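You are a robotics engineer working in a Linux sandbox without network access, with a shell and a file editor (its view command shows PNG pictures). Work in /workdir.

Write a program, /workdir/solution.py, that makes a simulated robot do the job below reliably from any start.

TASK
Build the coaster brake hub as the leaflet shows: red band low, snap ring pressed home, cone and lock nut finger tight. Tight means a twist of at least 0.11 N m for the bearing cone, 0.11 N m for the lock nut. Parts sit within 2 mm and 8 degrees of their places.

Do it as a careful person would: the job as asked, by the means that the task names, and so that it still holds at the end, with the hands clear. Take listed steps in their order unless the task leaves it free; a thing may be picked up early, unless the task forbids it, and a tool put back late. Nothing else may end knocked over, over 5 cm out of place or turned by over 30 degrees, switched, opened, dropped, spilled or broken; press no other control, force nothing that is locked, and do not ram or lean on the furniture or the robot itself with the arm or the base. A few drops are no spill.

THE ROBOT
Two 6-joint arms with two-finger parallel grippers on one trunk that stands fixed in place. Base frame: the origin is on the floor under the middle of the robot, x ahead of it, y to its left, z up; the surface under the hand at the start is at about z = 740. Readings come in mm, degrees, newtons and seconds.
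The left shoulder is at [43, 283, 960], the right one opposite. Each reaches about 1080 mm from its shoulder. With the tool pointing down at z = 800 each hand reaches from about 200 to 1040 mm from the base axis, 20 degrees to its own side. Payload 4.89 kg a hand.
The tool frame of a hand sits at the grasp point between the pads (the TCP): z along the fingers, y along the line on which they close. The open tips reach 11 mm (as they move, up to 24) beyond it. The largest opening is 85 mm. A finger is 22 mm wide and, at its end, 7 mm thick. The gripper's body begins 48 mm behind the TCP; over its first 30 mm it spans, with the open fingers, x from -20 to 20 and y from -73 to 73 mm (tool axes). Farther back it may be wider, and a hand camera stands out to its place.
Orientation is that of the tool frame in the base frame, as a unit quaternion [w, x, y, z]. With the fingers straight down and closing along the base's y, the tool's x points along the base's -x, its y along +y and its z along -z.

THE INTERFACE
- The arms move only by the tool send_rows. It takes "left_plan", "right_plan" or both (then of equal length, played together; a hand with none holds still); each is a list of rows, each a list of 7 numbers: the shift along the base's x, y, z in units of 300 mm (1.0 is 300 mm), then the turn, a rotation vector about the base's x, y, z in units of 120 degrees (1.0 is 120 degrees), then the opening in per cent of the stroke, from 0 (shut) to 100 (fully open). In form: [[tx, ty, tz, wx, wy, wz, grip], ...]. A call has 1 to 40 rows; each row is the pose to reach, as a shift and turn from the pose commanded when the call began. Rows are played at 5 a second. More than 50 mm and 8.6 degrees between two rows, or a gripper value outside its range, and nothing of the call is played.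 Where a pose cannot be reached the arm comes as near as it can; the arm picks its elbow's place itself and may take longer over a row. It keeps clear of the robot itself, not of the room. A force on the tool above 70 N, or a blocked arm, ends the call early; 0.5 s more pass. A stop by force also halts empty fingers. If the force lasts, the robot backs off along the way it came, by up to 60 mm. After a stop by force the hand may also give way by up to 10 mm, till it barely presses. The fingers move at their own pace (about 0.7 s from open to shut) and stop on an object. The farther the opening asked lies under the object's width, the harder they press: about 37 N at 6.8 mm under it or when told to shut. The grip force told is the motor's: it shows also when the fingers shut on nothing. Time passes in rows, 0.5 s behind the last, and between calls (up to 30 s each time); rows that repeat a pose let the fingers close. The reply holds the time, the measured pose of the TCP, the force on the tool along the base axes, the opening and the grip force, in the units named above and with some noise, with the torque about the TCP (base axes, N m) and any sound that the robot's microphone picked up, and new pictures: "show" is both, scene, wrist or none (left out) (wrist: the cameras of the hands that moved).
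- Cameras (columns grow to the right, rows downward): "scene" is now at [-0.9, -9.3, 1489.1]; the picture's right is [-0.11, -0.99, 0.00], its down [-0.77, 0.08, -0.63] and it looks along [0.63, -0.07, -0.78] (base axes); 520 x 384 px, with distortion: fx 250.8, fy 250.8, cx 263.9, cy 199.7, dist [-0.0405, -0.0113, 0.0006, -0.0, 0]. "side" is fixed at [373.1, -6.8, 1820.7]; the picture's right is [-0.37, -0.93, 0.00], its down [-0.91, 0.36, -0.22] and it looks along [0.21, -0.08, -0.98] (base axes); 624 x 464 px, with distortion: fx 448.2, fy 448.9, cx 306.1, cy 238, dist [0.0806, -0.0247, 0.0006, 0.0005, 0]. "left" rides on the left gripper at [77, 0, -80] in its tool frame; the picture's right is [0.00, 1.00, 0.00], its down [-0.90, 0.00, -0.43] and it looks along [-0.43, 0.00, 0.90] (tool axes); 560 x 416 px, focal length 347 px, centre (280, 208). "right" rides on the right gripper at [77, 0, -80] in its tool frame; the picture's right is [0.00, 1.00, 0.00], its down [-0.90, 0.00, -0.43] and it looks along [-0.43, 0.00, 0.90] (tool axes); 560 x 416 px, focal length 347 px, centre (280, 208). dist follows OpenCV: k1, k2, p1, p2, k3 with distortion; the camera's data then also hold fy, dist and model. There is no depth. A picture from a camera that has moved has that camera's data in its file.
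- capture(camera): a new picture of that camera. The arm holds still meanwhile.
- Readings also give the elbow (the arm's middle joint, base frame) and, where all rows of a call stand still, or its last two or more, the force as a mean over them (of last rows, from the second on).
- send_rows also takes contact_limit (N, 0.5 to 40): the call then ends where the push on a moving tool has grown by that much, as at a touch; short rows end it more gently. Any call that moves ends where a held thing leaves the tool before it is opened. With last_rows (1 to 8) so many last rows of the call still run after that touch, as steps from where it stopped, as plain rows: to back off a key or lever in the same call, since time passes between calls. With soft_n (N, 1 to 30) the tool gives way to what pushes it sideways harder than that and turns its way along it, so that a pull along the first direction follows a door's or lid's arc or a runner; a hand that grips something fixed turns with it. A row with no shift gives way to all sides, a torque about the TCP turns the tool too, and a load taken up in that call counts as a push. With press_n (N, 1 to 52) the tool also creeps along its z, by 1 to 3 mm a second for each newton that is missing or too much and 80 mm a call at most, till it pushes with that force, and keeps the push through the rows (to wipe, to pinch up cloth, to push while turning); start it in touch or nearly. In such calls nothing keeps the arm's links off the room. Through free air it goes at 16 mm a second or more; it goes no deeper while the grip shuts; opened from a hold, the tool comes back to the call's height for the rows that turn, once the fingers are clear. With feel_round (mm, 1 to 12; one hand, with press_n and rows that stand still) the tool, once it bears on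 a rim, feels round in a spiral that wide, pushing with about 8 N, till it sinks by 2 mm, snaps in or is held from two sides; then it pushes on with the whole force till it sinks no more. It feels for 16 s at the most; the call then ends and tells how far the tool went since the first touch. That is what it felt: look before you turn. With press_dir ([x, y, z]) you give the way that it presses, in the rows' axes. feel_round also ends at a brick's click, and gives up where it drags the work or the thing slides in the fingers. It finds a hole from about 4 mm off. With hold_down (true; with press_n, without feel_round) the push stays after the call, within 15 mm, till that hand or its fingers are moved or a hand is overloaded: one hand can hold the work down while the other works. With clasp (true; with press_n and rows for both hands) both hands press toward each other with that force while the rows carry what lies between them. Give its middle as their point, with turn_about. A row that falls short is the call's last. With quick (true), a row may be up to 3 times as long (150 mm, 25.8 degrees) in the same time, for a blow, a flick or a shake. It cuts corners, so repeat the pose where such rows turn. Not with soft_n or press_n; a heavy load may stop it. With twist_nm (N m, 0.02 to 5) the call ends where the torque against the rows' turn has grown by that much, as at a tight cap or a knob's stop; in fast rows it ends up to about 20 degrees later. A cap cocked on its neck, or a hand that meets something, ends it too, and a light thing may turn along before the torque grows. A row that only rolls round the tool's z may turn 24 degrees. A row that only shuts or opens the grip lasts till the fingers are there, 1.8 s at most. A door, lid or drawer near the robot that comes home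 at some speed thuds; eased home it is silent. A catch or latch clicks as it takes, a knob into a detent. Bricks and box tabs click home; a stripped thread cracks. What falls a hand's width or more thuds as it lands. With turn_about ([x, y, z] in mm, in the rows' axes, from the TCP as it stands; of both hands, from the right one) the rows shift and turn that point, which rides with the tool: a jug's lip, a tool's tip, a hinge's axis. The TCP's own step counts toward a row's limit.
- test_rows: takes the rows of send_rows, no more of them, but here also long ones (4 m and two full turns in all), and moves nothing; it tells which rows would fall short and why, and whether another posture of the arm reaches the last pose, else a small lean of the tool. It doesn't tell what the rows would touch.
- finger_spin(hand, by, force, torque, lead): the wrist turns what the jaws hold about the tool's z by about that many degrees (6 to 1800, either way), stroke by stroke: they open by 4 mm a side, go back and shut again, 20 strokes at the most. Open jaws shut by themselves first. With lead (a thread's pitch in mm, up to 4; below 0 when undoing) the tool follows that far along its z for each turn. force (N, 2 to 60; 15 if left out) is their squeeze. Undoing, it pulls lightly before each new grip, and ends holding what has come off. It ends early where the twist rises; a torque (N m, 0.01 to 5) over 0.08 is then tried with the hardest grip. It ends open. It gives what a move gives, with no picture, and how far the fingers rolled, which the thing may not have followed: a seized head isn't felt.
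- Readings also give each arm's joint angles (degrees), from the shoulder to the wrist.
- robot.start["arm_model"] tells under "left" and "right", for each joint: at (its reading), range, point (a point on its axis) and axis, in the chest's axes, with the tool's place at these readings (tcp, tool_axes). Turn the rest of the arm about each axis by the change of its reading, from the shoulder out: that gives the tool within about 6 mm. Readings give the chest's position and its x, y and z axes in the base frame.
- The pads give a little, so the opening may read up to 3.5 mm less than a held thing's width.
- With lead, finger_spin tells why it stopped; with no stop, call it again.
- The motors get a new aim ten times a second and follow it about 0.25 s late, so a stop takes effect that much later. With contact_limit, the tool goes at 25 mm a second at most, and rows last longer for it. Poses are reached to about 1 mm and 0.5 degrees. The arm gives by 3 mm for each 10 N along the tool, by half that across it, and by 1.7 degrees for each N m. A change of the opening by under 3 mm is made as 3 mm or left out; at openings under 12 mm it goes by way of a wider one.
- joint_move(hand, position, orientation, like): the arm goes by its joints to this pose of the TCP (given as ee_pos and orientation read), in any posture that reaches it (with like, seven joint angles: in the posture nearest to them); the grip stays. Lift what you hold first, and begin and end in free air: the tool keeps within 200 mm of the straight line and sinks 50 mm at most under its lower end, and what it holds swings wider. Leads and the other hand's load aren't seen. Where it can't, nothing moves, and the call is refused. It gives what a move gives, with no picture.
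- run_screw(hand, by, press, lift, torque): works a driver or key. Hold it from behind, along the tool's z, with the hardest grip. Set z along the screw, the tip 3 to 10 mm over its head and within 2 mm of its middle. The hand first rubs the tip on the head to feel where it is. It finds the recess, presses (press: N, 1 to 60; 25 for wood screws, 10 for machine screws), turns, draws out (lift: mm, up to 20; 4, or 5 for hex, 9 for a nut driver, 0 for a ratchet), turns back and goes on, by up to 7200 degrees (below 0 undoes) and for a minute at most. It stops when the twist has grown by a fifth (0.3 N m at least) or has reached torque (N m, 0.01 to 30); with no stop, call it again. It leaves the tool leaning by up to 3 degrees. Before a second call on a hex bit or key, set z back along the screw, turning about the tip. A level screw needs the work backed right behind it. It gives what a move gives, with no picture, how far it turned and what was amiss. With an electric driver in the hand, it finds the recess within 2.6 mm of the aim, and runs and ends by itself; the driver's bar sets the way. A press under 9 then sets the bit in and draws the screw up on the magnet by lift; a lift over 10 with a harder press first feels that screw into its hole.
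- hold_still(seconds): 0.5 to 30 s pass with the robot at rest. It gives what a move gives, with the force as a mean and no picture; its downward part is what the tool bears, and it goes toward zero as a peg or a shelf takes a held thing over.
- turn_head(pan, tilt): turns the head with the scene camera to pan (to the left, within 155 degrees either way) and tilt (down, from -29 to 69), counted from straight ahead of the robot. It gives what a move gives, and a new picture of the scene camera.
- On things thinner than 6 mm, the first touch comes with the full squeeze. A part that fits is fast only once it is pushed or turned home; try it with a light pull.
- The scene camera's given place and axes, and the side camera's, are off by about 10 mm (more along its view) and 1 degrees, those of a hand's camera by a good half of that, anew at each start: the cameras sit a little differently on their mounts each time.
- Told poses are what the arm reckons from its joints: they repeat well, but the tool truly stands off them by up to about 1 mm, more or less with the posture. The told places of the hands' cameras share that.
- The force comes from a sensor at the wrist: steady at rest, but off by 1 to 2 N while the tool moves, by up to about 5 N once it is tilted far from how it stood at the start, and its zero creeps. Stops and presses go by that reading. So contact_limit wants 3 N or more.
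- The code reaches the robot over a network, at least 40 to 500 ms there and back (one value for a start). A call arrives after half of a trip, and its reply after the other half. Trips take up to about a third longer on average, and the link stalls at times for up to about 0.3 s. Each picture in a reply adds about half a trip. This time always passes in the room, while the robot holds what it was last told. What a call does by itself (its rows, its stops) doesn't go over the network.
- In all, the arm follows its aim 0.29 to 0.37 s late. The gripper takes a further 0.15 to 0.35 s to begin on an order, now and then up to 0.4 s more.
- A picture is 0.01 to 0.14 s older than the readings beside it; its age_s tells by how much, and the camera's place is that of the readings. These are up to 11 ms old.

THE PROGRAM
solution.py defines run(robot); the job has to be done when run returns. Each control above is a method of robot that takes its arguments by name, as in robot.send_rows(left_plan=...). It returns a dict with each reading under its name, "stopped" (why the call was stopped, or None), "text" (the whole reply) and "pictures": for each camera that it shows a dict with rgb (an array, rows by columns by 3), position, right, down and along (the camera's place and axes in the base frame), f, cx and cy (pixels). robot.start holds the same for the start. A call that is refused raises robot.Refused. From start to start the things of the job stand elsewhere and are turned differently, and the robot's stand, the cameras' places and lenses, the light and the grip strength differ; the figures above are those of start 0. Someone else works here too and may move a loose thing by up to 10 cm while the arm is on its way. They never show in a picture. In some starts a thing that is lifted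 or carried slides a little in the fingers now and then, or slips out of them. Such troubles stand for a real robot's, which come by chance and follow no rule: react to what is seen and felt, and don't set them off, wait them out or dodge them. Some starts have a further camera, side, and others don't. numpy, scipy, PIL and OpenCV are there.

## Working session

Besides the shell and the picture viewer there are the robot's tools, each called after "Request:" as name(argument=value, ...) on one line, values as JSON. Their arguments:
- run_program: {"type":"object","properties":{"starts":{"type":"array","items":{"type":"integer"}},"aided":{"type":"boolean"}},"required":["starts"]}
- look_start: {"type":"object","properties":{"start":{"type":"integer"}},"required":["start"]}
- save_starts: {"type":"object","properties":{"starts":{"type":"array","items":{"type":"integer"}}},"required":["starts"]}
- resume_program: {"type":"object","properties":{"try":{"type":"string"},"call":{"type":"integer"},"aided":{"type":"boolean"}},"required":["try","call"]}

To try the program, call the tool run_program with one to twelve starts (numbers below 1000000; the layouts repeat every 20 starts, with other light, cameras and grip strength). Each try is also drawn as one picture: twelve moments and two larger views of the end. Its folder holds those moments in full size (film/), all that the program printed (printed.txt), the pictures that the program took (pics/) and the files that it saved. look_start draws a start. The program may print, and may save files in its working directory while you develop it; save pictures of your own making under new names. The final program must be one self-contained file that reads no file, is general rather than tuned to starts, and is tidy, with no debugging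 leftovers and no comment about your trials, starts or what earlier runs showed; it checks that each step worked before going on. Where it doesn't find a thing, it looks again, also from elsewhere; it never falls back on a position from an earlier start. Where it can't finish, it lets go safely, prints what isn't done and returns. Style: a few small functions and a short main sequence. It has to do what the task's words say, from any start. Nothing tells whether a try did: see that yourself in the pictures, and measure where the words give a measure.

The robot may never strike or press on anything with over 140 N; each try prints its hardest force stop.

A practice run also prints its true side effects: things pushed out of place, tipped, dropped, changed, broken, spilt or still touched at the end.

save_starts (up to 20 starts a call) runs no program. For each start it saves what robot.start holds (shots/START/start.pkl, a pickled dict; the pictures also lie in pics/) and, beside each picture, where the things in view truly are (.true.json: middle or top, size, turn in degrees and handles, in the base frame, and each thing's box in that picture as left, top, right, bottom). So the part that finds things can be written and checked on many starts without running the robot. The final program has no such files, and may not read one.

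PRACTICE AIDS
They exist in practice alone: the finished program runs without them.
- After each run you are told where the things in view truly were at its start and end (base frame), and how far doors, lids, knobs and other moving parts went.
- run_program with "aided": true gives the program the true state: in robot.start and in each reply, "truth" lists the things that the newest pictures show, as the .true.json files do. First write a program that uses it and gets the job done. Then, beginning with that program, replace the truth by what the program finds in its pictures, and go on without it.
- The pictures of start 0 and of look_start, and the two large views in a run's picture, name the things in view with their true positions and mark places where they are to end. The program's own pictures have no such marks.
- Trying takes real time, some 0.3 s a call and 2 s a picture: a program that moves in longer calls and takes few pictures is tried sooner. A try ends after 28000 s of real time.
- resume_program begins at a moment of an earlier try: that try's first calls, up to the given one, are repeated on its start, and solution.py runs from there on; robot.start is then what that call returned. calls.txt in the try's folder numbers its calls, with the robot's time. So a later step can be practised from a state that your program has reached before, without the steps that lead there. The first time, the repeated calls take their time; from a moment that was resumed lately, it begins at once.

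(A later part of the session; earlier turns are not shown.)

```bash
cd /workdir; cat src/a_geometry.py src/b_kit.py
```

```text
"""Builds the coaster brake hub of the leaflet. Lengths are in mm, angles in degrees, poses are 4 x 4 matrices."""
import collections
import copy
import functools
import itertools

import cv2
import numpy as np
from scipy.optimize import least_squares
from scipy.spatial.transform import Rotation

TABLE = 740.0
X, Y, Z = np.eye(3)


class Failed(Exception):
    """A step did not work."""


# ---------------------------------------------------------------- geometry

def unit(v):
    return v / (np.linalg.norm(v, axis=-1, keepdims=True) + 1e-12)


def pose(at=(0, 0, 0), axes=np.eye(3)):
    T = np.eye(4)
    T[:3, :3], T[:3, 3] = axes, at
    return T


def turn(rotvec, about=(0, 0, 0)):
    R = Rotation.from_rotvec(np.array(rotvec, float), degrees=True).as_matrix()
    return pose(np.asarray(about) - R @ about, R)


def rotvec(T):
    return Rotation.from_matrix(T[..., :3, :3]).as_rotvec(degrees=True)


def inv(T):
    return pose(-T[:3, :3].T @ T[:3, 3], T[:3, :3].T)


def apply(T, points):
    return np.asarray(points, float) @ T[:3, :3].T + T[:3, 3]


def shifted(T, by):
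    return pose(T[:3, 3] + by, T[:3, :3])


def angle(a, b):
    return np.degrees(np.arccos(np.clip(np.sum(unit(a) * unit(b), -1), -1, 1)))


def swing(a, b):
    """The smallest turn that takes direction a to direction b."""
    axis = np.cross(a, b)
    return turn(unit(axis if axis.any() else np.cross(a, [0.6, 0.8, 0.1])) * angle(a, b))


def heading(v):
    return np.degrees(np.arctan2(v[1], v[0]))


def wrap(degrees, period=360):
    return (degrees + period / 2) % period - period / 2


def polar(radius, degrees):
    a = np.radians(degrees)
    return np.stack([radius * np.cos(a), radius * np.sin(a)], -1)


def circle(radius, at=(0, 0)):
    return polar(radius, np.arange(0, 360, 6.0)) + at


def rectangle(x0, x1, y0, y1):
    return np.array([[x0, y0], [x1, y0], [x1, y1], [x0, y1]], float)


class Layer:
    """An outline (anticlockwise, or a radius) with an optional hole, drawn up from z0 to z1."""

    def __init__(self, z0, z1, outline, hole=None):
        self.z0, self.z1 = z0, z1
        self.loops = [circle(o) if np.isscalar(o) else np.array(o, float) for o in (outline, hole) if o is not None]
        self.loops[1:] = [loop[::-1] for loop in self.loops[1:]]
        self.low, high = self.loops[0].min(0) - 2, self.loops[0].max(0) + 2
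        self.cell = max(0.15, (high - self.low).max() / 500)
        mask = np.zeros(np.ceil((high - self.low) / self.cell).astype(int)[::-1] + 1, np.uint8)
        cv2.fillPoly(mask, [np.int32((loop - self.low) / self.cell * 16) for loop in self.loops], 1, shift=4)
        outside, inside = (cv2.distanceTransform(m, cv2.DIST_L2, cv2.DIST_MASK_PRECISE) for m in (1 - mask, mask))
        self.field = (outside - np.maximum(inside - 1, 0)) * self.cell

    def distance(self, p):
        u, v = (p[..., 0] - self.low[0]) / self.cell, (p[..., 1] - self.low[1]) / self.cell
        i, j = np.clip(u, 0, self.field.shape[1] - 1), np.clip(v, 0, self.field.shape[0] - 1)
        flat = self.field[(j + 0.5).astype(int), (i + 0.5).astype(int)]
        beyond = np.hypot(u - i, v - j) * self.cell
        flat = np.where(beyond > 0, np.hypot(beyond + 2, np.maximum(flat - 2, 0)), flat)
        tall = np.maximum(self.z0 - p[..., 2], p[..., 2] - self.z1)
        return np.hypot(np.maximum(flat, 0), np.maximum(tall, 0)) + np.minimum(np.maximum(flat, tall), 0)


class Shape:
    """A solid made of layers, with sample points along its creases and along painted loops (outline, height)."""

    def __init__(self, *layers, spacing=2.0, painted=()):
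        self.layers, self.spacing = [Layer(*layer) for layer in layers], spacing
        points, tangents = ([self.along(loop, z)[k] for loop, z in painted] for k in (0, 1))
        for layer in self.layers:
            for loop, z in itertools.product(layer.loops, (layer.z0, layer.z1)):
                p, t = self.along(loop, z)
                out = np.cross(t, Z)
                solid = sum(self.distance(p + 0.45 * (a * out + b * Z)) < 0 for a in (-1, 1) for b in (-1, 1))
                points.append(p[solid % 2 == 1])
                tangents.append(t[solid % 2 == 1])
        self.points, self.tangents = np.concatenate(points), np.concatenate(tangents)
        self.low, self.high = self.points.min(0), self.points.max(0)
        self.middle = (self.low + self.high) / 2
        self.radius = np.linalg.norm(self.points - self.middle, axis=1).max()

    def along(self, loop, z):
        closed = np.c_[np.r_[loop, loop[:1]], np.full(len(loop) + 1, z)]
        steps = np.diff(closed, axis=0)
        ends = np.r_[0, np.cumsum(np.linalg.norm(steps, axis=1))]
        count = max(20, int(ends[-1] / self.spacing))
        s = (np.arange(count) + 0.5) * ends[-1] / count
        k, t = np.searchsorted(ends, s) - 1, unit(steps)
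        return closed[k] + t[k] * (s - ends[k])[:, None], t[k]

    def distance(self, p):
        return np.minimum.reduce([layer.distance(p) for layer in self.layers])

    def edges(self, eye):
        """Points and tangents of the creases, and of the walls' outlines as seen from the eye."""
        points, tangents = [self.points], [self.tangents]
        for layer in self.layers:
            count = max(1, int((layer.z1 - layer.z0) / self.spacing))
            heights = layer.z0 + (np.arange(count) + 0.5) * (layer.z1 - layer.z0) / count
            for loop in layer.loops:
                step, to_eye = np.roll(loop, -1, 0) - loop, eye[:2] - loop
                facing = step[:, 1] * to_eye[:, 0] > step[:, 0] * to_eye[:, 1]
                for corner in loop[facing != np.roll(facing, 1)]:
                    points.append(np.c_[np.tile(corner, (count, 1)), heights])
                    tangents.append(np.tile(Z, (count, 1)))
        return np.concatenate(points), np.concatenate(tangents)


class Body:
    """A shape at a pose."""

    def __init__(self, kind, T, shape=None):
        self.kind, self.T, self.shape = kind, T, shape or SHAPES[kind]

    @property
    def middle(self):
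        return apply(self.T, self.shape.middle)

    @property
    def lowest(self):
        return apply(self.T, self.shape.points)[:, 2].min()

    def reverse(self):
        """Swaps top and foot."""
        self.T = self.T @ turn(180 * X, self.shape.middle)

    def distance(self, points):
        return self.shape.distance(apply(inv(self.T), points))

    def hides(self, points, eye):
        """Which of the points this body hides from the eye."""
        start = apply(inv(self.T), points)
        ray = apply(inv(self.T), eye) - start
        length = np.linalg.norm(ray, axis=1)
        ray = ray / length[:, None] + 1e-9
        a, b = (self.shape.low - start) / ray, (self.shape.high - start) / ray
        first, last = np.maximum(np.minimum(a, b).max(1), 0.6), np.minimum(np.maximum(a, b).min(1), length)
        hit = last > first
        if hit.any():
            t = first[hit, None] + (last - first)[hit, None] * np.linspace(0, 1, 32) ** 1.3
            hit[hit] = self.shape.distance(start[hit, None] + ray[hit, None] * t[..., None]).min(1) < -0.25
        return hit

    def paint(self, mask, project, above=-1e9):
        """Fills in the body's silhouette, leaving out the layers that end below the given height of its own."""
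        for layer in self.shape.layers:
            if layer.z1 > above:
                faces = [[np.int32(np.clip(project(apply(self.T, np.c_[loop, np.full(len(loop), z)])), -3e3, 3e3) * 16)
                          for loop in layer.loops] for z in (layer.z0, layer.z1)]
                for face in faces:
                    cv2.fillPoly(mask, face, 1, shift=4)
                for a, b in zip(*faces):
                    for quad in np.stack([a, np.roll(a, 1, 0), np.roll(b, 1, 0), b], 1):
                        cv2.fillConvexPoly(mask, quad, 1, shift=4)
        return mask

# ---------------------------------------------------------------- the kit

def notched(radius, depth, width):
    """A round outline that steps in by depth at three places."""
    half, inner = (np.degrees(np.arcsin(width / 2 / r)) for r in (radius, radius - depth))
    return np.concatenate([np.r_[polar(radius - depth, np.array([a - inner, a + inner])),
                                 polar(radius, np.linspace(a + half, a + 120 - half, 18))] for a in (0, 120, 240)])


def toothed():
    tooth = ((31.0, -1.6), (31.0, 1.6), (26.8, 5.4), (25.5, 10.0), (25.5, 15.7), (26.8, 20.3))
    return np.array([polar(r, a + k) for k in np.arange(14) * 360 / 14 for r, a in tooth])


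# The parts that have a seat on a board: where that is in the board's frame, and the radius of its pedestal.
SEATS = {
    "ring board": [("hub sprocket", (87.5, 12.5, 24), 20), ("large dust cover", (87.5, -82.5, 22), 17.3),
                   ("small dust cover", (-87.5, 7.5, 22), 19.7), ("large ball ring", (-2.5, -82.5, 22), 16),
                   ("large ball ring", (2.5, 87.5, 22), 16), ("small ball ring", (-2.5, 7.5, 22), 9), ("snap ring", (-87.5, -82.5, 22), 18.5)],
    "parts board": [("lock nut", (65, -87.5, 18), 7.5)],
}
PEDESTALS = {board: [(12, at[2], circle(radius, at[:2])) for _, at, radius in seats] for board, seats in SEATS.items()}
NOTCHES, TABS = notched(17.1, 2.4, 6.8), notched(17.6, 2.6, 5)
SHOE_ARC = np.linspace(-75, 75, 26)
ARM_OUTLINE = [(15, -12.7), (88, -7), (94, 0), (88, 7), (15, 12.7)]
SHAPES = {
    "fixture": Shape((0, 6, rectangle(-60, 60, -35, 35)), (6, 30, rectangle(-22, 22, -18, 18)), (30, 34, 22),
                     (30, 34, ARM_OUTLINE, circle(3, (82.5, 0))), (34, 43.5, 13.5), (43.5, 56, 11), (56, 155.3, 4.75),
                     *[(6, 7.5, circle(5, (x, y))) for x in (-47.5, 47.5) for y in (-23, 23)], spacing=3),
    "ring board": Shape((0, 12, rectangle(-127.5, 127.5, -122.5, 122.5)), *PEDESTALS["ring board"], spacing=8),
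    "parts board": Shape((0, 12, rectangle(-110, 110, -122.5, 122.5)), *PEDESTALS["parts board"], (12, 22, circle(7.5, (-75, -2.5))),
                         *[(12, 28, circle(4.2, at)) for at in ((-52, 83), (-75, -87.5), (-5, -87.5))], spacing=8),
    "leaflet": Shape((-210, 210, [(0, 0), (165, 0), (152, 264)]), spacing=10),
    "large dust cover": Shape((0, 4, 26, 14.3)),
    "large ball ring": Shape((0, 6, 15, 14), (2.4, 3.6, 19.8, 14)),
    "clutch spring": Shape((0, 14, 7.5, 5.9), spacing=1.5),
    "brake shoe": Shape((0, 26, np.r_[polar(16.5, SHOE_ARC), polar(11.5, SHOE_ARC[::-1])]), spacing=1.5),
    "clutch cone": Shape((0, 4, 11, 8.85), (4, 24, 15.3, 8.85)),
    "hub shell": Shape((0, 4, 23.4, 20.5), (4, 9, 23.4, 17), (9, 11.5, 29, 17), (11.5, 58.5, 21.5, 17), (58.5, 61, 29, 17),
                       (61, 66, 23.4, 17), (66, 70, 23.4, 20.5), spacing=3, painted=[(circle(21.5), z) for z in (22, 28)]),
    "driver": Shape((0, 16, 8.2, 5.5), (16, 20, 10.8, 5.5), (20, 26.7, 13, 5.5), (26.7, 29.5, 20.5, 5.5),
                    (29.5, 37, NOTCHES, 5.5), (37, 40, NOTCHES, 12.2)),
    "small dust cover": Shape((0, 3, 24, 17.7)),
    "hub sprocket": Shape((0, 3, toothed(), TABS)),
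    "snap ring": Shape((0, 3.5, 21, 17.5)),
    "small ball ring": Shape((0, 5, 7.8, 7), (2, 3, 11.5, 7), spacing=1.5),
    "bearing cone": Shape((0, 11, 12, 5.15), spacing=1.5),
    "lock nut": Shape((0, 8, polar(10.97, np.arange(0, 360, 60.0)), 5.15), spacing=1.5),
}
KEYS = {"driver": Shape(spacing=0.7, painted=[(NOTCHES, 40)]), "hub sprocket": Shape(spacing=0.7, painted=[(TABS, 3)])}

# A line along which the pads may bear on a part: the width there, its lowest and highest z, its x, and the frame that it is given in.
Grip = collections.namedtuple("Grip", "width low high x frame", defaults=(0, np.eye(4)))
GRIPS = {
    "large dust cover": [Grip(52, 0, 4)],
    "large ball ring": [Grip(40, 2, 5.4)],
    "clutch spring": [Grip(16, 0, 14)],
    "brake shoe": [Grip(32, 0, 26, 4.3), Grip(26, 11.5, 16.5, 0, pose(13 * Z, np.array([Y, Z, X]).T))],
    "clutch cone": [Grip(31, 5, 24)],
    "hub shell": [Grip(47, 61, 70), Grip(43, 15, 55)],
    "driver": [Grip(34, 30, 39), Grip(16.4, 0, 16)],
    "small dust cover": [Grip(48, 0, 3)],
    "hub sprocket": [Grip(61, 0, 3)],
    "snap ring": [Grip(42, 0, 3.5)],
    "small ball ring": [Grip(23, 1, 4)],
    "bearing cone": [Grip(24, 0, 11)],
    "lock nut": [Grip(19, 0, 8), Grip(21.5, 0, 8, 0, turn(30 * Z))],
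}
SPINS = {"brake shoe": [0], "hub sprocket": np.arange(14) * 360 / 14, "lock nut": np.arange(0, 360, 60)}
PHASES = {"lock nut": (0, 20, 40), "hub sprocket": (0, 9, 17)}

# The parts whose two ends look different, and the tilts at which a part may lie or lean.
TWO_FACED = ("clutch cone", "hub shell", "driver")
LYING = {"clutch spring": [90], "brake shoe": [90], "clutch cone": [90, 180], "hub shell": [90, 180], "driver": [65, 180],
         "bearing cone": [90], "lock nut": [90]}
LEANING = {kind: [15, 35] if shape.high[2] < 0.5 * shape.high[0] else [15] for kind, shape in SHAPES.items()}
GROUND = ("ring board", "parts board", "fixture")
METALS = {"brake shoe": "copper", "clutch spring": "brass", "driver": "brass", "snap ring": "brass"}
# Per material: middles and spreads of log(red / green), log(blue / green) and log(green), all against the table's paint.
COLOURS = {
    "table": [((0, 0, 0), (0.035, 0.03, 0.35)), ((-0.04, -0.02, -0.7), (0.05, 0.05, 0.35)), ((0.13, -0.02, 0.1), (0.1, 0.03, 0.25))],
    "wood": [((0.29, -0.1, 0.3), (0.035, 0.035, 0.3)), ((0.33, -0.18, -0.25), (0.04, 0.06, 0.3))],
    "steel": [((0.16, 0.19, -0.2), (0.05, 0.07, 0.8)), ((0.06, 0.1, -1.7), (0.12, 0.14, 0.45)), ((0.65, 0.08, -0.4), (0.25, 0.08, 0.5))],
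    "brass": [((0.35, -0.58, -0.1), (0.07, 0.22, 0.6))],
    "copper": [((0.6, -0.37, -0.5), (0.11, 0.17, 0.55))],
}
```

```bash
cd /workdir; cat src/c_arm.py
```

```text
# ---------------------------------------------------------------- the arms

DOWN = pose(axes=np.diag([-1.0, 1.0, -1.0]))
CAMERA = pose((77, 0, -80), np.array([[0, 1, 0], [-0.9025, 0, -0.4307], [-0.4307, 0, 0.9025]]).T)

# How far ahead the left arm's links have to stay of the trunk and of the other arm at rest: y, and the least x there.
ROBOT_FRONT = (-560, -380, -200, 200, 330), (570, 330, 220, 200, -500)


def hand_pose(at, yaw, pitch=0.0):
    """The fingers point down; a positive pitch lifts them toward the yaw's direction, the camera trailing."""
    return pose(at) @ turn(yaw * Z) @ turn(-pitch * Y) @ DOWN


def tip_reach(width):
    """How far the finger tips lie beyond the TCP."""
    return np.sqrt(57.15 ** 2 - (width / 2 - 5) ** 2) - 32.6


@functools.lru_cache(200)
def hand_balls(width):
    """Balls (x, y, z, radius) that fill the hand, in the tool frame."""
    def fill(a, b, half, radius):
        line = np.linspace(a, b, int(np.hypot(*np.subtract(a, b)) / max(radius, 3)) + 2)
        return [(x, y, z, radius) for x in np.linspace(-half, half, int(2 * half / max(radius, 4.5)) + 1) for y, z in line]

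    y, tip = width / 2, tip_reach(width)
    knuckle = (56 + 0.12 * width, -60 - 0.24 * width)
    finger = np.array(fill((y + 3.5, tip - 3.5), (y + 3.5, tip - 34), 7.5, 3.5) + fill((y + 0.5, tip - 0.5), (y + 6.5, tip - 0.5), 10, 0.5)
                      + fill((y + 9, tip - 10), (y + 9, tip - 36), 5, 4) + fill((y + 7.5, tip - 43), (y + 25, tip - 49), 9, 7)
                      + fill((y + 11, tip - 56), (13, -78), 13, 7) + fill((y + 25, tip - 50), knuckle, 11, 8)
                      + fill(knuckle, (30, -88), 9, 10))
    palm = fill((-20, -58), (20, -58), 11, 10) + fill((-30, -80), (30, -80), 0, 20)
    wrist = [(0, 0, z, 40) for z in range(-128, -280, -25)] + [(x, y, -105, 12) for x, y in polar(26, np.arange(0, 360, 30))]
    wrist += [(x, y, z, 12) for x, y in polar(43, np.arange(90, 271, 22.5)) for z in (-90, -110, -130)]
    camera = [(83, y, -97, 18) for y in (-4, 4)] + [(x, 0, -139 + x / 2, 8) for x in (45, 55, 65)]
    return np.r_[finger, finger * [1, -1, 1, 1], palm, wrist, camera]


def clearance(points, radii, bodies, limit):
    """Per row of balls, their least gap to the table and the bodies, up to the limit."""
    bottom = points[..., 2] - radii
    gap = np.minimum(bottom.min(1) - TABLE, limit)
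    for body in bodies:
        middle = body.middle
        row, ball = np.nonzero(bottom - middle[2] - abs(body.T[2, :3]) @ (body.shape.high - body.shape.middle) < gap[:, None])
        near = np.linalg.norm(points[row, ball] - middle, axis=1) - body.shape.radius - radii[ball] < gap[row]
        if near.any():
            np.minimum.at(gap, row[near], body.distance(points[row[near], ball[near]]) - radii[ball[near]])
    return gap


class Arm:
    def __init__(self, robot, side):
        self.robot, self.side, self.sign = robot, side, 1 if side == "left" else -1
        self.mount, self.bias, self.table_tint = np.zeros(6), np.zeros(3), None
        self.read(robot.start)
        self.aim, self.opening, self.astray = self.T, 85.0, False
        self.held, self.overhang, self.tried = None, 0.0, []
        self.heights = itertools.cycle((1045, 1020, 980))

    def call(self, control, **options):
        try:
            return getattr(self.robot, control)(**options)
        except self.robot.Refused as refusal:
            raise Failed("%s was refused: %s" % (control, refusal))

    def read(self, reply):
        w, x, y, z = reply[self.side + "_orientation"]
        self.T = pose(self.bias + reply[self.side + "_ee_pos"], Rotation.from_quat([x, y, z, w]).as_matrix())
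        self.force = np.array(reply.get(self.side + "_mean force", reply[self.side + "_contact_force"]))
        self.width = reply[self.side + "_width"]
        self.reply = reply
        return reply

    def posture(self, T):
        """For a stack of tool poses: the leeway to the arm's limits, the last joint's angle, and points along the links."""
        def dot(a, b):
            return np.sum(a * b, -1)

        base, tool = np.array([60, 420 * self.sign, 960]), T[:, :3, 2]
        wrist = T[:, :3, 3] - 242 * tool - base
        bearing = np.arctan2(wrist[:, 1], wrist[:, 0]) + self.sign * np.arcsin(134 / np.maximum(np.hypot(*wrist.T[:2]), 134))
        out = np.c_[np.cos(bearing), np.sin(bearing), 0 * bearing]
        across = np.cross(Z, out)
        link = unit(np.cross(tool, across))
        joint = wrist - 100 * link
        x, z = dot(joint, out), joint[:, 2]
        bend = np.arccos(np.clip((x * x + z * z - 425 ** 2 - 392 ** 2) / (2 * 425 * 392), -1, 1))
        shoulder = np.arctan2(x, z) - np.arctan2(392 * np.sin(bend), 425 + 392 * np.cos(bend))
        nod = np.degrees(shoulder + bend + np.arctan2(link[:, 2], dot(link, out)))
        roll = np.degrees(np.arctan2(dot(np.cross(link, T[:, :3, 0]), tool), -dot(T[:, :3, 0], link)))
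        elbow = 425 * (np.sin(shoulder)[:, None] * out + np.cos(shoulder)[:, None] * Z)
        inward = -self.sign * across
        forearm_end = joint - 127 * inward
        lines = ((elbow + 7 * inward, forearm_end, 9), (forearm_end - 20 * inward, joint, 4), (joint - 20 * link, wrist, 4))
        links = base + np.concatenate([np.linspace(a, b, n, axis=1) for a, b, n in lines], 1)
        camera = np.linalg.norm(links[:, :13] - (T[:, :3, :3] @ [83, 0, -97] + T[:, :3, 3])[:, None], axis=-1).min(1)
        ahead = (links[..., 0] - np.interp(self.sign * links[..., 1], *ROBOT_FRONT)).min(1)
        return np.minimum.reduce([np.degrees(bend) - 14, 155 - np.degrees(bend), 215 - nod, nod + 20, 68 - abs(angle(tool, across) - 90),
                                  168 - abs(roll), (camera - 90) / 2, ahead / 2]), roll, links

    def room(self, poses, bodies, width=None, held=None, limit=20.0):
        """The clearance of arm, hand and held part at each tool pose; far below zero where the arm cannot take it."""
        T, hand = np.array(poses).reshape(-1, 4, 4), hand_balls(self.opening if width is None else width)
        if held is not None:
            hand = np.r_[hand, np.pad(apply(held.T, held.shape.points[::3]), ((0, 0), (0, 1)))]
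        leeway, _, links = self.posture(T)
        fine = leeway > min(self.posture(self.aim[None])[0][0] - 2, 0)
        points = np.concatenate([hand[:, :3] @ T[fine, :3, :3].transpose(0, 2, 1) + T[fine, None, :3, 3], links[fine]], 1)
        gaps = np.full(len(T), -99.0)
        gaps[fine] = clearance(points, np.r_[hand[:, 3], np.full(links.shape[1], 50.0)], bodies, limit)
        return gaps

    def between(self, A, B, step=45.0, turn_step=8.0):
        """Poses from A (left out) to B, rolling the way that the last joint allows."""
        lean = [swing(-Z, T[:3, 2]) for T in (A, B)]
        yaw = [heading(-(inv(s) @ T)[:3, 0]) for s, T in zip(lean, (A, B))]
        roll = self.posture(np.array([A, B]))[1]
        spin = roll[1] - roll[0] + wrap(yaw[1] - yaw[0] - roll[1] + roll[0])
        lean = [rotvec(s) for s in lean]
        count = int(max(np.linalg.norm(B[:3, 3] - A[:3, 3]) / step, 1.15 * np.hypot(spin, np.linalg.norm(lean[1] - lean[0])) / turn_step)) + 1
        return [pose(A[:3, 3] * (1 - s) + B[:3, 3] * s) @ turn(lean[0] * (1 - s) + lean[1] * s) @ hand_pose((0, 0, 0), yaw[0] + s * spin)
                for s in np.arange(1, count + 1) / count]

    def play(self, poses, **options):
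        """Sends the poses as rows. Returns why the arm stopped early, or None."""
        for first in range(0, len(poses), 40):
            part = poses[first:first + 40]
            rows = [[*((T[:3, 3] - self.aim[:3, 3]) / 300).tolist(), *(rotvec(T @ inv(self.aim)) / 120).tolist(), self.opening / 0.85]
                    for T in part]
            reply = self.read(self.call("send_rows", **{self.side + "_plan": rows}, **options))
            self.aim = part[-1]
            if reply["stopped"] or "press_n" in options:
                self.aim, self.astray = self.T, True
            if reply["stopped"]:
                return reply["stopped"]
        return None

    def line(self, goal, step=45.0, rest=1, **options):
        return self.play(self.between(self.aim, goal, step) + [goal] * rest, **options)

    def go(self, goal, step=45.0):
        """A straight move through free air, corrected until the arm is there."""
        for _ in range(3):
            self.check(self.line(goal, step, rest=2))
            if self.arrived():
                return
        raise Failed("the %s arm does not reach its goal" % self.side)

    def check(self, stopped):
        if stopped:
            raise Failed("the %s arm was stopped: %s" % (self.side, stopped))

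    def arrived(self):
        """After a free move: brings the reckoned aim in line with the readings."""
        shift, spin = self.T[:3, 3] - self.aim[:3, 3], rotvec(self.T @ inv(self.aim))
        there = np.linalg.norm(shift) < (0.7 if self.astray else 1.6) and np.linalg.norm(spin) < (0.25 if self.astray else 0.5)
        if not there:
            self.aim = self.T
        self.astray = False
        return there

    def clear(self, A, B, bodies, need):
        """Whether the straight way from A to B keeps the gap that need asks for at each of its poses."""
        path = np.array(self.between(A, B, 12, 6))
        smooth = np.abs(np.diff(self.posture(path)[1])).max(initial=0) < 40
        return smooth and (self.room(path, bodies, held=self.held) >= need(path[:, :3, 3])).all()

    def route(self, goal, bodies):
        """Waypoints of a clear way to the goal, or None."""
        def ways_out(T, gap):
            """Waypoints from T up to the height: straight, or first back along the tool, toward open ground, or righting the tool."""
            inward = (np.array([520, 170 * self.sign, 0]) - T[:3, 3]) * [1, 1, 0]
            for back, pull, righted in ((0, 0, 0), (50, 0, 0), (0, 0.3, 0), (50, 0.6, 0), (50, 0.3, 1)):
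                first = shifted(T, -back * T[:3, 2])
                top = turn(righted * rotvec(swing(T[:3, 2], -Z)), first[:3, 3]) @ first
                way = [T, first, shifted(top, pull * inward + max(height - first[2, 3], 0) * Z)]
                if all(self.clear(A, B, bodies, lambda at: gap) for A, B in zip(way, way[1:])):
                    yield [T] + [B for A, B in zip(way, way[1:]) if np.linalg.norm(A - B) > 1]

        def need(at):
            return np.minimum.reduce([np.minimum(gap + 0.15 * np.linalg.norm(at - T[:3, 3], axis=1), 14) for T, gap in ends])

        ends = [(T, min(0.75 * gap - 0.7, 12)) for T, gap in zip((self.aim, goal), self.room([self.aim, goal], bodies, held=self.held))]
        if ends[1][1] < -0.7:
            return None
        for height in (850, 890, 920, 945, 970, 1000, 1050, 1100):
            for out, back in itertools.product(*(itertools.islice(ways_out(*end), 2 + 3 * (height > 990)) for end in ends)):
                if self.clear(out[-1], back[-1], bodies, need):
                    return out[1:] + back[::-1]
        return None

    def travel(self, goal, bodies):
        stops = self.route(goal, bodies)
        if stops is None:
            raise Failed("the %s arm finds no clear way" % self.side)
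        self.check(self.play([T for A, B in zip([self.aim] + stops, stops) for T in self.between(A, B) + [B]] + [goal]))
        if not self.arrived():
            self.go(goal)

    def settle(self, goal):
        """Brings the tool closer over the goal than a plain move does."""
        for near_enough in (0.35, 0.45, 0.5, 0.55, 0.6, 0.7, 0.8):
            miss = (self.T - goal)[:3, 3] * [1, 1, 0]
            if np.linalg.norm(miss) < near_enough:
                break
            self.check(self.line(shifted(self.aim, -0.6 * miss)))
        note('   settle', near_enough, (self.T - goal)[:3, 3])  #dev

    def sink(self, height, step=4.0, push=8):
        """Goes straight down to the height, or till it touches. Returns how far above that height it is."""
        stopped = self.line(shifted(self.aim, (height - self.T[2, 3]) * Z), step, contact_limit=push)
        if stopped and "left the tool" in stopped:
            self.check(stopped)
        note('   sink', (stopped or '')[30:60], '%.1f' % (self.T[2, 3] - height), self.force)  #dev
        return self.T[2, 3] - height

    def wiggle(self, centre):
        """Slides about on the rim that the tool or its load bears on, until that sinks in or is held from all sides.
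        Returns whether it has sunk."""
        rim, free = self.T[2, 3], self.force[:2]
        for radius, count in ((0.9, 6), (1.8, 10), (2.7, 12)):
            blocked = 0
            for way in np.arange(count) * 360 / count:
                self.check(self.line(pose((*(centre[:2, 3] + polar(radius, way)), rim - 1.8), centre[:3, :3]), rest=2))
                note('     wiggle', radius, way, (self.T - centre)[:2, 3], '%.1f' % (self.T[2, 3] - rim), self.force)  #dev
                if self.T[2, 3] < rim - 0.8:
                    return True
                blocked += np.linalg.norm(self.force[:2] - free) > 5
            if blocked > count / 2:
                break
        return False

    def rise(self, by, step=12.0):
        """Goes straight up with empty fingers."""
        goal = shifted(self.aim, by * Z)
        if self.line(goal, step):
            self.go(goal, step)

    def grip(self, opening):
        self.opening = float(np.clip(opening, 0, 85))
        self.play([self.aim] * 3)

    def spin(self, **options):
        reply = self.read(self.call("finger_spin", hand=self.side, **options))
        self.aim, self.opening, self.astray = self.T, self.width, True
        return reply

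    def holds(self):
        """Whether the fingers still bear on the part that they took."""
        return self.held is not None and self.width > self.opening + 3

    def photo(self):
        return View(self.call("capture", camera=self.side)["pictures"][self.side], self)
```

```bash
cd /workdir; cat src/d_vision.py src/e_find.py
```

```text
# ---------------------------------------------------------------- pictures

FINGER = Shape((-37.5, 0, rectangle(-11.5, 11.5, -0.3, 7.5)), (-44, -6, rectangle(-9, 9, 6, 13.5)), (-80, -37, rectangle(-17, 17, 0, 36)))

# The bright flanks of the open fingers, drawn in the tool's y and z.
FLANKS = Shape(spacing=1, painted=[(rectangle(y, y + 5.2, -26.4, 7.8), 10.9) for y in (44.2, -49.4)])


class View:
    """A hand camera's picture, placed by the arm's present estimate of the camera's mount."""

    def __init__(self, picture, arm):
        self.rgb, self.arm, self.focal = np.ascontiguousarray(picture["rgb"]), arm, picture["f"]
        self.centre = np.array([picture["cx"], picture["cy"]]) - 0.5
        self.smooth = cv2.GaussianBlur(np.float32(self.rgb), (0, 0), 0.7)
        axes = Rotation.from_matrix(np.array([picture["right"], picture["down"], picture["along"]]).T).as_matrix()
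        self.told = pose(arm.bias + picture["position"], axes)
        self.tool = self.told @ inv(CAMERA)
        self.fingers = [Body("finger", self.tool @ turn(a * Z) @ pose((0, arm.width / 2, tip_reach(arm.width))), FINGER) for a in (0, 180)]
        self.place(arm.mount)

    def place(self, mount):
        self.T = self.told @ pose(mount[:3]) @ turn(mount[3:])
        self.eye = self.T[:3, 3]

    def project(self, points):
        p = (points - self.eye) @ self.T[:3, :3]
        return p[..., :2] / np.maximum(p[..., 2:], 1) * self.focal + self.centre

    def rays(self, pixels):
        flat = (pixels - self.centre) / self.focal
        return unit(flat @ self.T[:3, :2].T + self.T[:3, 2])

    def inside(self, pixels, margin=2):
        return ((pixels > margin) & (pixels < np.array(self.rgb.shape[1::-1]) - 1 - margin)).all(-1)

    def tints(self):
        red, green, blue = np.moveaxis(np.log(self.smooth + 4), -1, 0)
        return np.stack([red - green, blue - green, green], -1)

    def materials(self):
        """Per material, how likely each pixel shows it."""
        tints = self.tints() - self.arm.table_tint
        odds = {name: sum((1 + np.sum(((tints - np.float32(mid)) / np.float32(spread)) ** 2, -1) / 6) ** -4.5 / np.float32(np.prod(spread))
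                          for mid, spread in modes) for name, modes in COLOURS.items()}
        total = sum(odds.values())
        return {name: value / total for name, value in odds.items()}

    def open_to_view(self, bodies):
        """1 for the pixels that show neither the fingers nor one of the bodies; boards and base plate count as ground."""
        mask = np.zeros(self.rgb.shape[:2], np.uint8)
        for body in (*self.fingers, *bodies):
            depth = (body.middle - self.eye) @ self.T[:3, 2]
            if body.kind not in SEATS and depth > 20 and self.inside(self.project(body.middle), -1.5 * self.focal * body.shape.radius / depth):
                body.paint(mask, self.project, 6.5 if body.kind == "fixture" else -1e9)
        return np.float32(1 - cv2.dilate(mask, np.ones((3, 3))))


def ray_gaps(a, b, pixels_a, pixels_b):
    """By how many pixels matched rays of two views miss each other, and how far off they meet."""
    u, v, base = a.rays(pixels_a), b.rays(pixels_b), b.eye - a.eye
    normal = np.cross(u, v)
    size = np.linalg.norm(normal, axis=1) + 1e-9
    depths = np.array([np.sum(np.cross(base, w) * normal, 1) / size ** 2 for w in (v, u)])
    return normal @ base / size * a.focal / np.hypot(*depths), depths


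def match_features(views):
    sift, matcher, found = cv2.SIFT_create(1500, contrastThreshold=0.006, enable_precise_upscale=True), cv2.BFMatcher(), []
    for view in views:
        mask = np.full(view.rgb.shape[:2], 255, np.uint8)
        mask[245:, :185] = mask[245:, 375:] = 0
        keys, codes = sift.detectAndCompute(cv2.cvtColor(view.rgb, cv2.COLOR_RGB2GRAY), mask)
        found.append((view, np.array([key.pt for key in keys]), codes))
    pairs = []
    for (a, at_a, codes_a), (b, at_b, codes_b) in itertools.combinations([f for f in found if len(f[1]) > 2], 2):
        good = [(m.queryIdx, m.trainIdx) for m, n in matcher.knnMatch(codes_a, codes_b, k=2) if m.distance < 0.72 * n.distance]
        if len(good) > 8:
            u, v = at_a[[i for i, _ in good]], at_b[[j for _, j in good]]
            gaps, depths = ray_gaps(a, b, u, v)
            height = a.eye[2] + a.rays(u)[:, 2] * depths[0]
            keep = np.flatnonzero((abs(gaps) < 30) & (depths.min(0) > 90) & (depths.max(0) < 900) & (height > TABLE - 60))
            keep = keep[np.argsort(u[keep, 0])][::len(keep) // 120 + 1]
            if len(keep) > 6:
                pairs.append((a, b, u[keep], v[keep]))
    return pairs


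def table_tint(views):
    """The commonest greenish tint in the pictures."""
    tints = np.concatenate([view.tints()[:240:4, ::4].reshape(-1, 3) for view in views])
    tints = tints[(tints[:, :2] < -0.02).all(1)]
    middle = np.median(tints, 0)
    for reach in (0.1, 0.06, 0.04):
        middle = np.median(tints[np.linalg.norm((tints - middle)[:, :2], axis=1) < reach], 0)
    return middle


def calibrate(arm, views):
    """Finds how the camera truly sits on the hand, from what its pictures have in common and from the open fingers in them."""
    def misses(mount):
        for view in views:
            view.place(mount)
        return np.concatenate([ray_gaps(*pair)[0] for pair in pairs])

    def anchored(spin):
        return np.r_[apply(inv(CAMERA) @ frame, FLANKS.middle) - apply(turn(spin), seen), spin]

    pairs, still, frame = match_features(views), copy.copy(views[0]), pose(axes=np.array([Y, Z, X]).T)
    if len(pairs) < 6:
        raise Failed("the %s camera sees too little to be calibrated" % arm.side)
    for scale in (4, 1.2, 0.4):
        arm.mount = least_squares(misses, arm.mount, loss="cauchy", f_scale=scale, x_scale=[1, 1, 1, 0.15, 0.15, 0.15]).x
    still.smooth, still.fingers = np.mean([view.smooth for view in views], 0), []
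    for _ in range(2):
        still.place(arm.mount)
        flanks = [Body("flanks", still.tool @ pose(at) @ frame, FLANKS) for at in (0 * X, X * 2, -X * 2, Z * 2, -Z * 2)]
        best = max(flanks, key=lambda body: fit(body, [still], freedom([4, 4, 4], [0, 0, 0])))
        seen = apply(inv(still.T), best.middle)
        arm.mount = anchored(least_squares(lambda spin: misses(anchored(spin)), arm.mount[3:], loss="cauchy", f_scale=0.4).x)
    arm.table_tint = table_tint(views)
    return np.median(abs(misses(arm.mount)))


def sample(image, pixels):
    flat = np.float32(pixels).reshape(-1, pixels.shape[-2], 2)
    return cv2.remap(image, flat, None, cv2.INTER_LINEAR, borderMode=cv2.BORDER_REPLICATE).reshape(pixels.shape[:-1] + image.shape[2:])


def seen_edges(body, view, others=()):
    """The points and tangents, in the body's own frame, of the edges that the view shows."""
    points, tangents = body.shape.edges(apply(inv(body.T), view.eye))
    world = apply(body.T, points)
    keep = view.inside(view.project(world), 4) & (world[:, 2] > TABLE - 3)
    for cover in (body, *view.fingers, *others):
        keep[keep] = ~cover.hides(world[keep], view.eye)
    return points[keep], tangents[keep]


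def edge_offsets(view, points, tangents, reach):
    """For edge points: the picture's normal, how far along it a contrast lies (pixels), and how strong that is."""
    at = view.project(points)
    along = unit(view.project(points + 0.2 * tangents) - at)
    normal = along[:, ::-1] * [1, -1]
    steps = np.arange(-reach - 1, reach + 1.01, 0.5)
    line = at[:, None] + steps[:, None] * normal[:, None]
    colours = sum(sample(view.smooth, line + k * along[:, None]) for k in (-1.2, 0, 1.2)) / 3
    slope = np.linalg.norm(colours[:, 2:] - colours[:, :-2], axis=-1) / (colours.mean((1, 2))[:, None] + 30)
    left, mid, right = slope[:, :-2], slope[:, 1:-1], slope[:, 2:]
    merit = np.sqrt(mid) * ((mid >= left) & (mid > right)) * np.exp(-0.5 * (steps[2:-2] / reach) ** 2)
    best = np.arange(len(at)), merit.argmax(1)
    fine = 0.25 * (left[best] - right[best]) / np.minimum(left[best] - 2 * mid[best] + right[best], -1e-6)
    return normal, steps[2:-2][best[1]] + np.clip(fine, -0.5, 0.5), np.clip((mid[best] * (merit[best] > 0) - 0.04) / 0.12, 0, 1)


def freedom(shift, spin, axes=np.eye(3)):
    """The motions that a fit may make: the spread of shifts along, and of turns about, the axes."""
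    moves = np.zeros((6, 6))
    moves[:3, :3], moves[3:, 3:] = axes * shift, axes * spin
    return moves


def fit(body, views, moves, others=(), reaches=(8, 5, 3, 2, 1.5)):
    """Moves the body until its edges lie on those in the pictures. Returns the share of them that do."""
    start, pivot, x, share = body.T, body.middle, np.zeros(6), 0.0
    for reach in reaches:
        edges = [(view, *seen_edges(body, view, others)) for view in views]
        edges = [edge for edge in edges if len(edge[1])]
        if not edges:
            return 0.0
        for _ in range(3):
            rows = []
            for view, points, tangents in edges:
                points = apply(body.T, points)
                normal, offset, strength = edge_offsets(view, points, tangents @ body.T[:3, :3].T, reach)
                local = (points - view.eye) @ view.T[:3, :3]
                pull = np.c_[normal, -np.sum(normal * local[:, :2], 1) / local[:, 2]] @ view.T[:3, :3].T * (view.focal / local[:, 2:])
                rows.append(np.c_[pull, np.radians(np.cross(points - body.middle, pull)), offset, strength])
            rows = np.concatenate(rows)
            J, offset, strength, step = rows[:, :6] @ moves, rows[:, 6], rows[:, 7], np.zeros(6)
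            for _ in range(4):
                weight = 0.5 * strength / (1 + ((offset - J @ step) / (0.35 * reach)) ** 2) ** 2 * 1.5 / reach
                step = np.linalg.solve(J.T * weight @ J + np.eye(6), J.T @ (weight * offset) - x)
            x = x + step
            body.T = pose((moves @ x)[:3]) @ turn((moves @ x)[3:], pivot) @ start
            share = np.mean(strength * np.exp(-0.5 * ((offset - J @ step) / 0.8) ** 2))
    return share



# ---------------------------------------------------------------- finding things

CELL = 3.0
GRID = np.stack(np.meshgrid(np.arange(240, 1080, CELL), np.arange(-660, 660, CELL), [TABLE]), -1)[:, :, 0]


def ground(points, bodies):
    """The points, moved to the height of the table, board or base plate under them."""
    height = np.full(points.shape[:-1], TABLE)
    for body in bodies:
        if body.kind in GROUND:
            top = body.shape.layers[0]
            height[top.distance(apply(inv(body.T), points) * [1, 1, 0] + Z) < 0] = TABLE + top.z1
    return np.concatenate([points[..., :2], height[..., None]], -1)


def mosaic(views, material, points, known=()):
    """How much the views agree that they show the material at the points."""
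    total, count = 0, 0.3
    for view in views:
        pixels, free = view.project(points), view.open_to_view(known)
        weight = view.inside(pixels) * (np.linalg.norm(points - view.eye, axis=-1) < 580)
        total, count = total + weight * sample(view.materials[material] * free, pixels), count + weight * sample(free, pixels)
    return np.float32(total / count)


def contrast_kernel(mask, band):
    """Weights that take the mean inside the mask, less the mean of a band around it."""
    rim = cv2.dilate(mask, cv2.getStructuringElement(cv2.MORPH_ELLIPSE, (2 * band + 1,) * 2)) - mask
    return np.float32(mask / max(mask.sum(), 1) - rim / max(rim.sum(), 1))


def match_flat(layers, yaws):
    """The best poses on the table for flat outlines, each given with a mosaic that it should stand out in."""
    found = []
    for yaw in yaws:
        score = 0
        for image, outlines, band in layers:
            half = int(max(abs(outline).max() for outline in outlines) * 1.42 / CELL) + band + 1
            mask = np.zeros((2 * half + 1,) * 2, np.uint8)
            for outline in outlines:
                cv2.fillPoly(mask, [np.int32((outline @ turn(yaw * Z)[:2, :2].T / CELL + half) * 16)], 1, shift=4)
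            score = score + cv2.filter2D(image, -1, contrast_kernel(mask, band), borderType=cv2.BORDER_CONSTANT)
        found.append((score.max(), pose(GRID.reshape(-1, 3)[score.argmax()]) @ turn(yaw * Z)))
    return max(found, key=lambda item: item[0])


def find_table(views):
    """Per cell of the grid, how far inside the table top it lies."""
    green = cv2.morphologyEx(np.uint8(mosaic(views, "table", GRID) > 0.6), cv2.MORPH_OPEN, np.ones((7, 7)))
    if not green.any():
        raise Failed("the table is not to be seen")
    top = cv2.fillConvexPoly(np.zeros_like(green), cv2.convexHull(cv2.findNonZero(green)), 1)
    return cv2.distanceTransform(np.pad(top, 1), cv2.DIST_L2, 3)[1:-1, 1:-1] * CELL


def find_furniture(views, table):
    """The two boards, the fixture and the leaflet."""
    flat, yaws, found = freedom([3, 3, 0], [0, 0, 3]), range(0, 360, 4), []
    wood, steel = mosaic(views, "wood", GRID + 12 * Z), mosaic(views, "steel", GRID + 25 * Z)
    for kind, seats in SEATS.items():
        outlines = [SHAPES[part].layers[-1].loops[0] + at[:2] for part, at, _ in seats if part not in METALS]
        board = Body(kind, match_flat([(wood, SHAPES[kind].layers[0].loops, 4), (steel / 2, outlines, 2)], yaws)[1])
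        fit(board, views, flat)
        wood[board.distance(GRID + 6 * Z) < 0] = 0
        found.append(board)
    steel = mosaic(views, "steel", GRID + 33 * Z) * (ground(GRID, found)[..., 2] == TABLE) * (table > 0)
    found.append(Body("fixture", match_flat([(steel, [circle(20), np.array(ARM_OUTLINE)], 3)], yaws)[1]))
    fit(found[-1], views, flat)
    paper = mosaic(views, "steel", GRID + 3 * Z, found) * (GRID[..., 0] > found[-1].T[0, 3] + 50)
    front = match_flat([(paper, [rectangle(0, 60, -210, 210)], 5), (-paper, [rectangle(-20, 0, -210, 210)], 1)], range(-40, 41, 2))[1]
    found.append(Body("leaflet", front @ turn(90 * X)))
    return found


@functools.lru_cache(None)
def rests(kind, tilt):
    """The poses in which a part may rest at that tilt, its middle over the origin."""
    shape, found = SHAPES[kind], []
    spins = range(0, 360, 45 if tilt else 15) if kind == "brake shoe" else [30] if tilt == 90 else PHASES.get(kind, [0])
    yaws = range(0, 180 if tilt == 90 and kind not in TWO_FACED else 360, 45 if tilt in LEANING[kind] else 20) if tilt % 180 else [0]
    for yaw, spin in itertools.product(yaws, spins):
        T = turn(yaw * Z) @ turn(tilt * Y) @ turn(spin * Z)
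        found.append(shifted(T, -apply(T, shape.middle) * [1, 1, 0] - apply(T, shape.points)[:, 2].min() * Z))
    return found


class Patch:
    """The part of a view around a point, at about a millimetre to the pixel, as evidence for a material."""

    def __init__(self, view, centre, radius, material, known):
        self.view, self.size = view, 2 * int(radius) + 1
        self.scale = (centre - view.eye) @ view.T[:3, 2] / view.focal
        self.corner = view.project(centre) - int(radius) / self.scale
        free, warp = view.open_to_view(known), np.c_[np.eye(2), -self.corner] * self.scale
        self.free, self.evidence = (cv2.warpAffine(cv2.GaussianBlur(image, (0, 0), 0.3 / self.scale), warp, (self.size,) * 2)
                                    for image in (free, free * view.materials[material]))

    def project(self, points):
        return (self.view.project(points) - self.corner) * self.scale

    def rate(self, body, shifts):
        """For shifts of the body: how well its silhouette stands out, and how much of it can be seen."""
        mask = body.paint(np.zeros((self.size,) * 2, np.uint8), self.project)
        left, top, width, height = cv2.boundingRect(mask)
        mask = np.pad(mask[top:top + height, left:left + width], 4)
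        at = self.project(body.middle + shifts) - self.project(body.middle) + [left - 4, top - 4]
        return [sample(cv2.filter2D(image, -1, kernel, anchor=(0, 0), borderType=cv2.BORDER_CONSTANT), at)
                for image, kernel in ((self.evidence, contrast_kernel(mask, 4)), (self.free, np.float32(mask / max(mask.sum(), 1))))]


def patches(views, kind, centre, reach, known):
    """Patches of the nearest views that show the place."""
    views = [view for view in views if view.inside(view.project(centre), 5) and 60 < (centre - view.eye) @ view.T[:3, 2] < 520]
    views = sorted(views, key=lambda view: np.linalg.norm(centre - view.eye))[:7]
    return [Patch(view, centre, 1.3 * (SHAPES[kind].radius + reach) + 8, METALS.get(kind, "steel"), known) for view in views]


def standing_out(body, near, shifts=np.zeros((1, 3))):
    contrast, seen = np.sum([patch.rate(body, shifts) for patch in near], 0)
    return contrast / np.maximum(seen, 0.4 + 0.2 * len(near))


def evidence(body, views, known):
    """How well the views show the body's place, and how well the body stands out there."""
    near = patches(views, body.kind, body.middle, 3, known)
    if not near:
        return 0, 0
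    shifts = np.array([(x, y, 0) for x in range(-3, 4) for y in range(-3, 4)])
    return sum(patch.rate(body, shifts)[1][24] for patch in near), standing_out(body, near, shifts).max()


def missing(body, views, known):
    seen, contrast = evidence(body, views, known)
    body.last = (seen, contrast)  #dev
    return seen > 0.7 and contrast < 0.2


def band_share(shell, views):
    """How much of the place where the shell should have its band is red."""
    band, reds = apply(shell.T, np.c_[circle(21.6), np.full(60, 25)]), [0]
    for view in views:
        seen = band[~shell.hides(band, view.eye)]
        if len(seen):
            tint = sample(view.tints() - view.arm.table_tint, view.project(seen))
            reds.extend((tint[:, 0] > 0.4) & (tint[:, 1] > -0.15))
    return np.mean(reds)


def fit_resting(body, views, known, propped):
    """Fits a part that rests flat or, if propped, leans on something. A shoe on its side may also have rolled."""
    moves, reaches = freedom([3, 3, 3 * propped], [6 * propped, 6 * propped, 8]), (5, 3, 2, 1.5)
    if body.kind == "brake shoe" and abs(body.T[2, 2]) < 0.5:
        rolling, floor = moves.copy(), body.lowest
        rolling[2, 2], rolling[3:, 3] = 2, 15 * body.T[:3, 2]
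        fit(body, views, rolling, known, reaches)
        body.T = shifted(body.T, (floor - body.lowest) * Z)
    share, points = fit(body, views, moves, known, reaches), apply(body.T, body.shape.points)
    sunk = ground(points, known)[:, 2].min() - body.lowest
    if sunk > 0.3:
        body.T = shifted(body.T, sunk * Z)
        return fit(body, views, freedom([3, 3, 0], [0, 0, 8]), known, reaches)
    return share


def supports(centre, radius, known):
    """The heights of the level tops, above the ground, that a part could lie on around a place."""
    return {round(body.T[2, 3] + layer.z1) for body in known if body.T[2, 2] > 0.995 for layer in body.shape.layers
            if layer.distance(apply(inv(body.T), centre[None]) * [1, 1, 0] + layer.z1 * Z)[0] < radius
            and ground(centre, known)[2] + 2 < body.T[2, 3] + layer.z1 < TABLE + 45}


def reversed_ends(body, before, known):
    """For a part whose ends look alike: whether its pose has them the other way round than before or, if it has toppled,
    than a fall from the nearest edge leaves them."""
    if before is not None and abs(body.T[:3, 2] @ before[:3, 2]) > 0.5:
        return body.T[:3, 2] @ before[:3, 2] < 0
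    ends = apply(body.T, body.shape.middle * [[1, 1, 0], [1, 1, 2]]) * [1, 1, 0] + (TABLE + 3) * Z
    foot, top = np.min([other.distance(ends) for other in known if other.kind in GROUND], 0)
    return abs(body.T[2, 2]) < 0.5 and top < foot


def recognise(kind, views, centre, known, reach=10, guess=None):
    """The part near a place, in the pose that suits the views best, and how well it does (about 1.4 if it is there)."""
    near = patches(views, kind, centre, reach, known)
    if not near:
        return None, 0
    views, steps = [patch.view for patch in near], np.arange(-reach, reach + 0.1)
    base, places = ground(centre, known), ground(centre + np.array([(x, y, 0) for x in steps for y in steps]), known)
    cases = [(tilt, places) for tilt in (0, *LEANING[kind], *LYING.get(kind, ()))]
    cases += [(0, places * [1, 1, 0] + top * Z) for top in supports(centre, 0.5 * SHAPES[kind].high[0], known)]
    guesses = []
    for tilt, spots in cases:
        scores = [(standing_out(Body(kind, shifted(T, base)), near, spots - base), T) for T in rests(kind, tilt)]
        for score, T in sorted(scores, key=lambda item: -item[0].max())[:3]:
            guesses.append((score.max(), shifted(T, spots[score.argmax()]), tilt in LEANING[kind], 0 if spots is places else -0.06))
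    least, found = max(score for score, *_ in guesses) - 0.2, []
    if guess is not None:
        on_pedestal = guess[2, 2] > 0.999 and guess[2, 3] > base[2] + 4
        guesses += [(1, guess @ turn(spin * Z), False, 0.04 + 0.1 * on_pedestal) for spin in PHASES.get(kind, [0])] + [(1, guess, True, 0.04)]
    for score, T, propped, bonus in guesses:
        if score > least:
            body = Body(kind, T)
            merit = fit_resting(body, views, known, propped) + standing_out(body, near)[0] + bonus
            merit += 0.3 * band_share(body, views) if kind == "hub shell" else 0
            tilt, points = angle(body.T[:3, 2], Z), apply(body.T, body.shape.points)
            merit += 0.06 * (clearance(points[None], np.zeros(len(points)), known, -2)[0] + 2)
            found.append((body, merit - 0.14 * propped - 0.3 * (propped and tilt < 3) + 0.04 * (tilt < 1)))
    found.sort(key=lambda item: -item[1]); found[0][0].alts = found  #dev
    body, merit = max(found, key=lambda item: item[1])
    if kind not in TWO_FACED and reversed_ends(body, guess, known):
        body.reverse()
    return body, merit


def shining_through(body, views, others):
    """The share of the other bodies' edges that are to be seen although the body should hide them."""
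    shares = [0.25] * 5
    for other in others:
        if other.distance(apply(body.T, body.shape.points)).min() < 20:
            rest, other = [cover for cover in others if cover is not other], Body(other.kind, other.T, other.shape)
            fit(other, views, freedom([0.5, 0.5, 0.5], [0, 0, 0]), rest, (3, 2, 1.5))
            for view in views:
                points, tangents = seen_edges(other, view, rest)
                hidden = body.hides(apply(other.T, points), view.eye)
                if hidden.any():
                    _, offset, strength = edge_offsets(view, apply(other.T, points[hidden]), tangents[hidden] @ other.T[:3, :3].T, 1.5)
                    shares.extend(strength * np.exp(-0.5 * (offset / 0.8) ** 2))
    return np.mean(shares)


def fit_spin(body, views, known, spins):
    """Turns the driver or the sprocket about its axis by the one of the spins at which the views show its keys."""
    seen = Body(body.kind, body.T)
    fit(seen, views, freedom([2, 2, 1], [0, 0, 0]), known)
    trials = [Body(body.kind, seen.T @ turn(spin * Z), KEYS[body.kind]) for spin in spins]
    shares = [fit(trial, views, freedom([0.3, 0.3, 0.3], [0, 0, 1.5]), known, (2, 1.5)) for trial in trials]
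    note('   spins', np.sort(shares)[::-1][:4], np.median(shares), heading(trials[np.argmax(shares)].T[:3, 0]))  #dev
    body.T = body.T @ turn(heading((inv(body.T) @ trials[np.argmax(shares)].T)[:3, 0]) * Z)


def search(kind, views, known, table):
    """Looks for a part all over the table. Returns what might be it, with the merits, the likeliest first."""
    shape = SHAPES[kind]
    points, size = ground(GRID, known) + min(shape.middle[2], 15) * Z, min(shape.radius, 25) / CELL
    image = mosaic(views, METALS.get(kind, "steel"), points, known) * (table > 6)
    peaks = cv2.GaussianBlur(image, (0, 0), 0.5 * size) - cv2.GaussianBlur(image, (0, 0), 1.3 * size)
    if len(LEANING[kind]) > 1:
        outline = Body(kind, np.eye(4)).paint(np.zeros((31, 31), np.uint8), lambda p: p[:, :2] / CELL + 15)
        peaks = np.maximum(peaks, cv2.filter2D(image, -1, contrast_kernel(outline, 2)))
    found, top = [(None, 0)], max(peaks.max(), 0.1)
    while peaks.max() > 0.25 * top and len(found) < 9 and found[-1][1] < 1.2:
        centre = points.reshape(-1, 3)[peaks.argmax()]
        peaks[np.linalg.norm(points - centre, axis=-1) < shape.radius + 12] = 0
        found.append(recognise(kind, views, centre, known, 8 + int(0.25 * shape.radius)))
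    return sorted(found, key=lambda item: -item[1])
```

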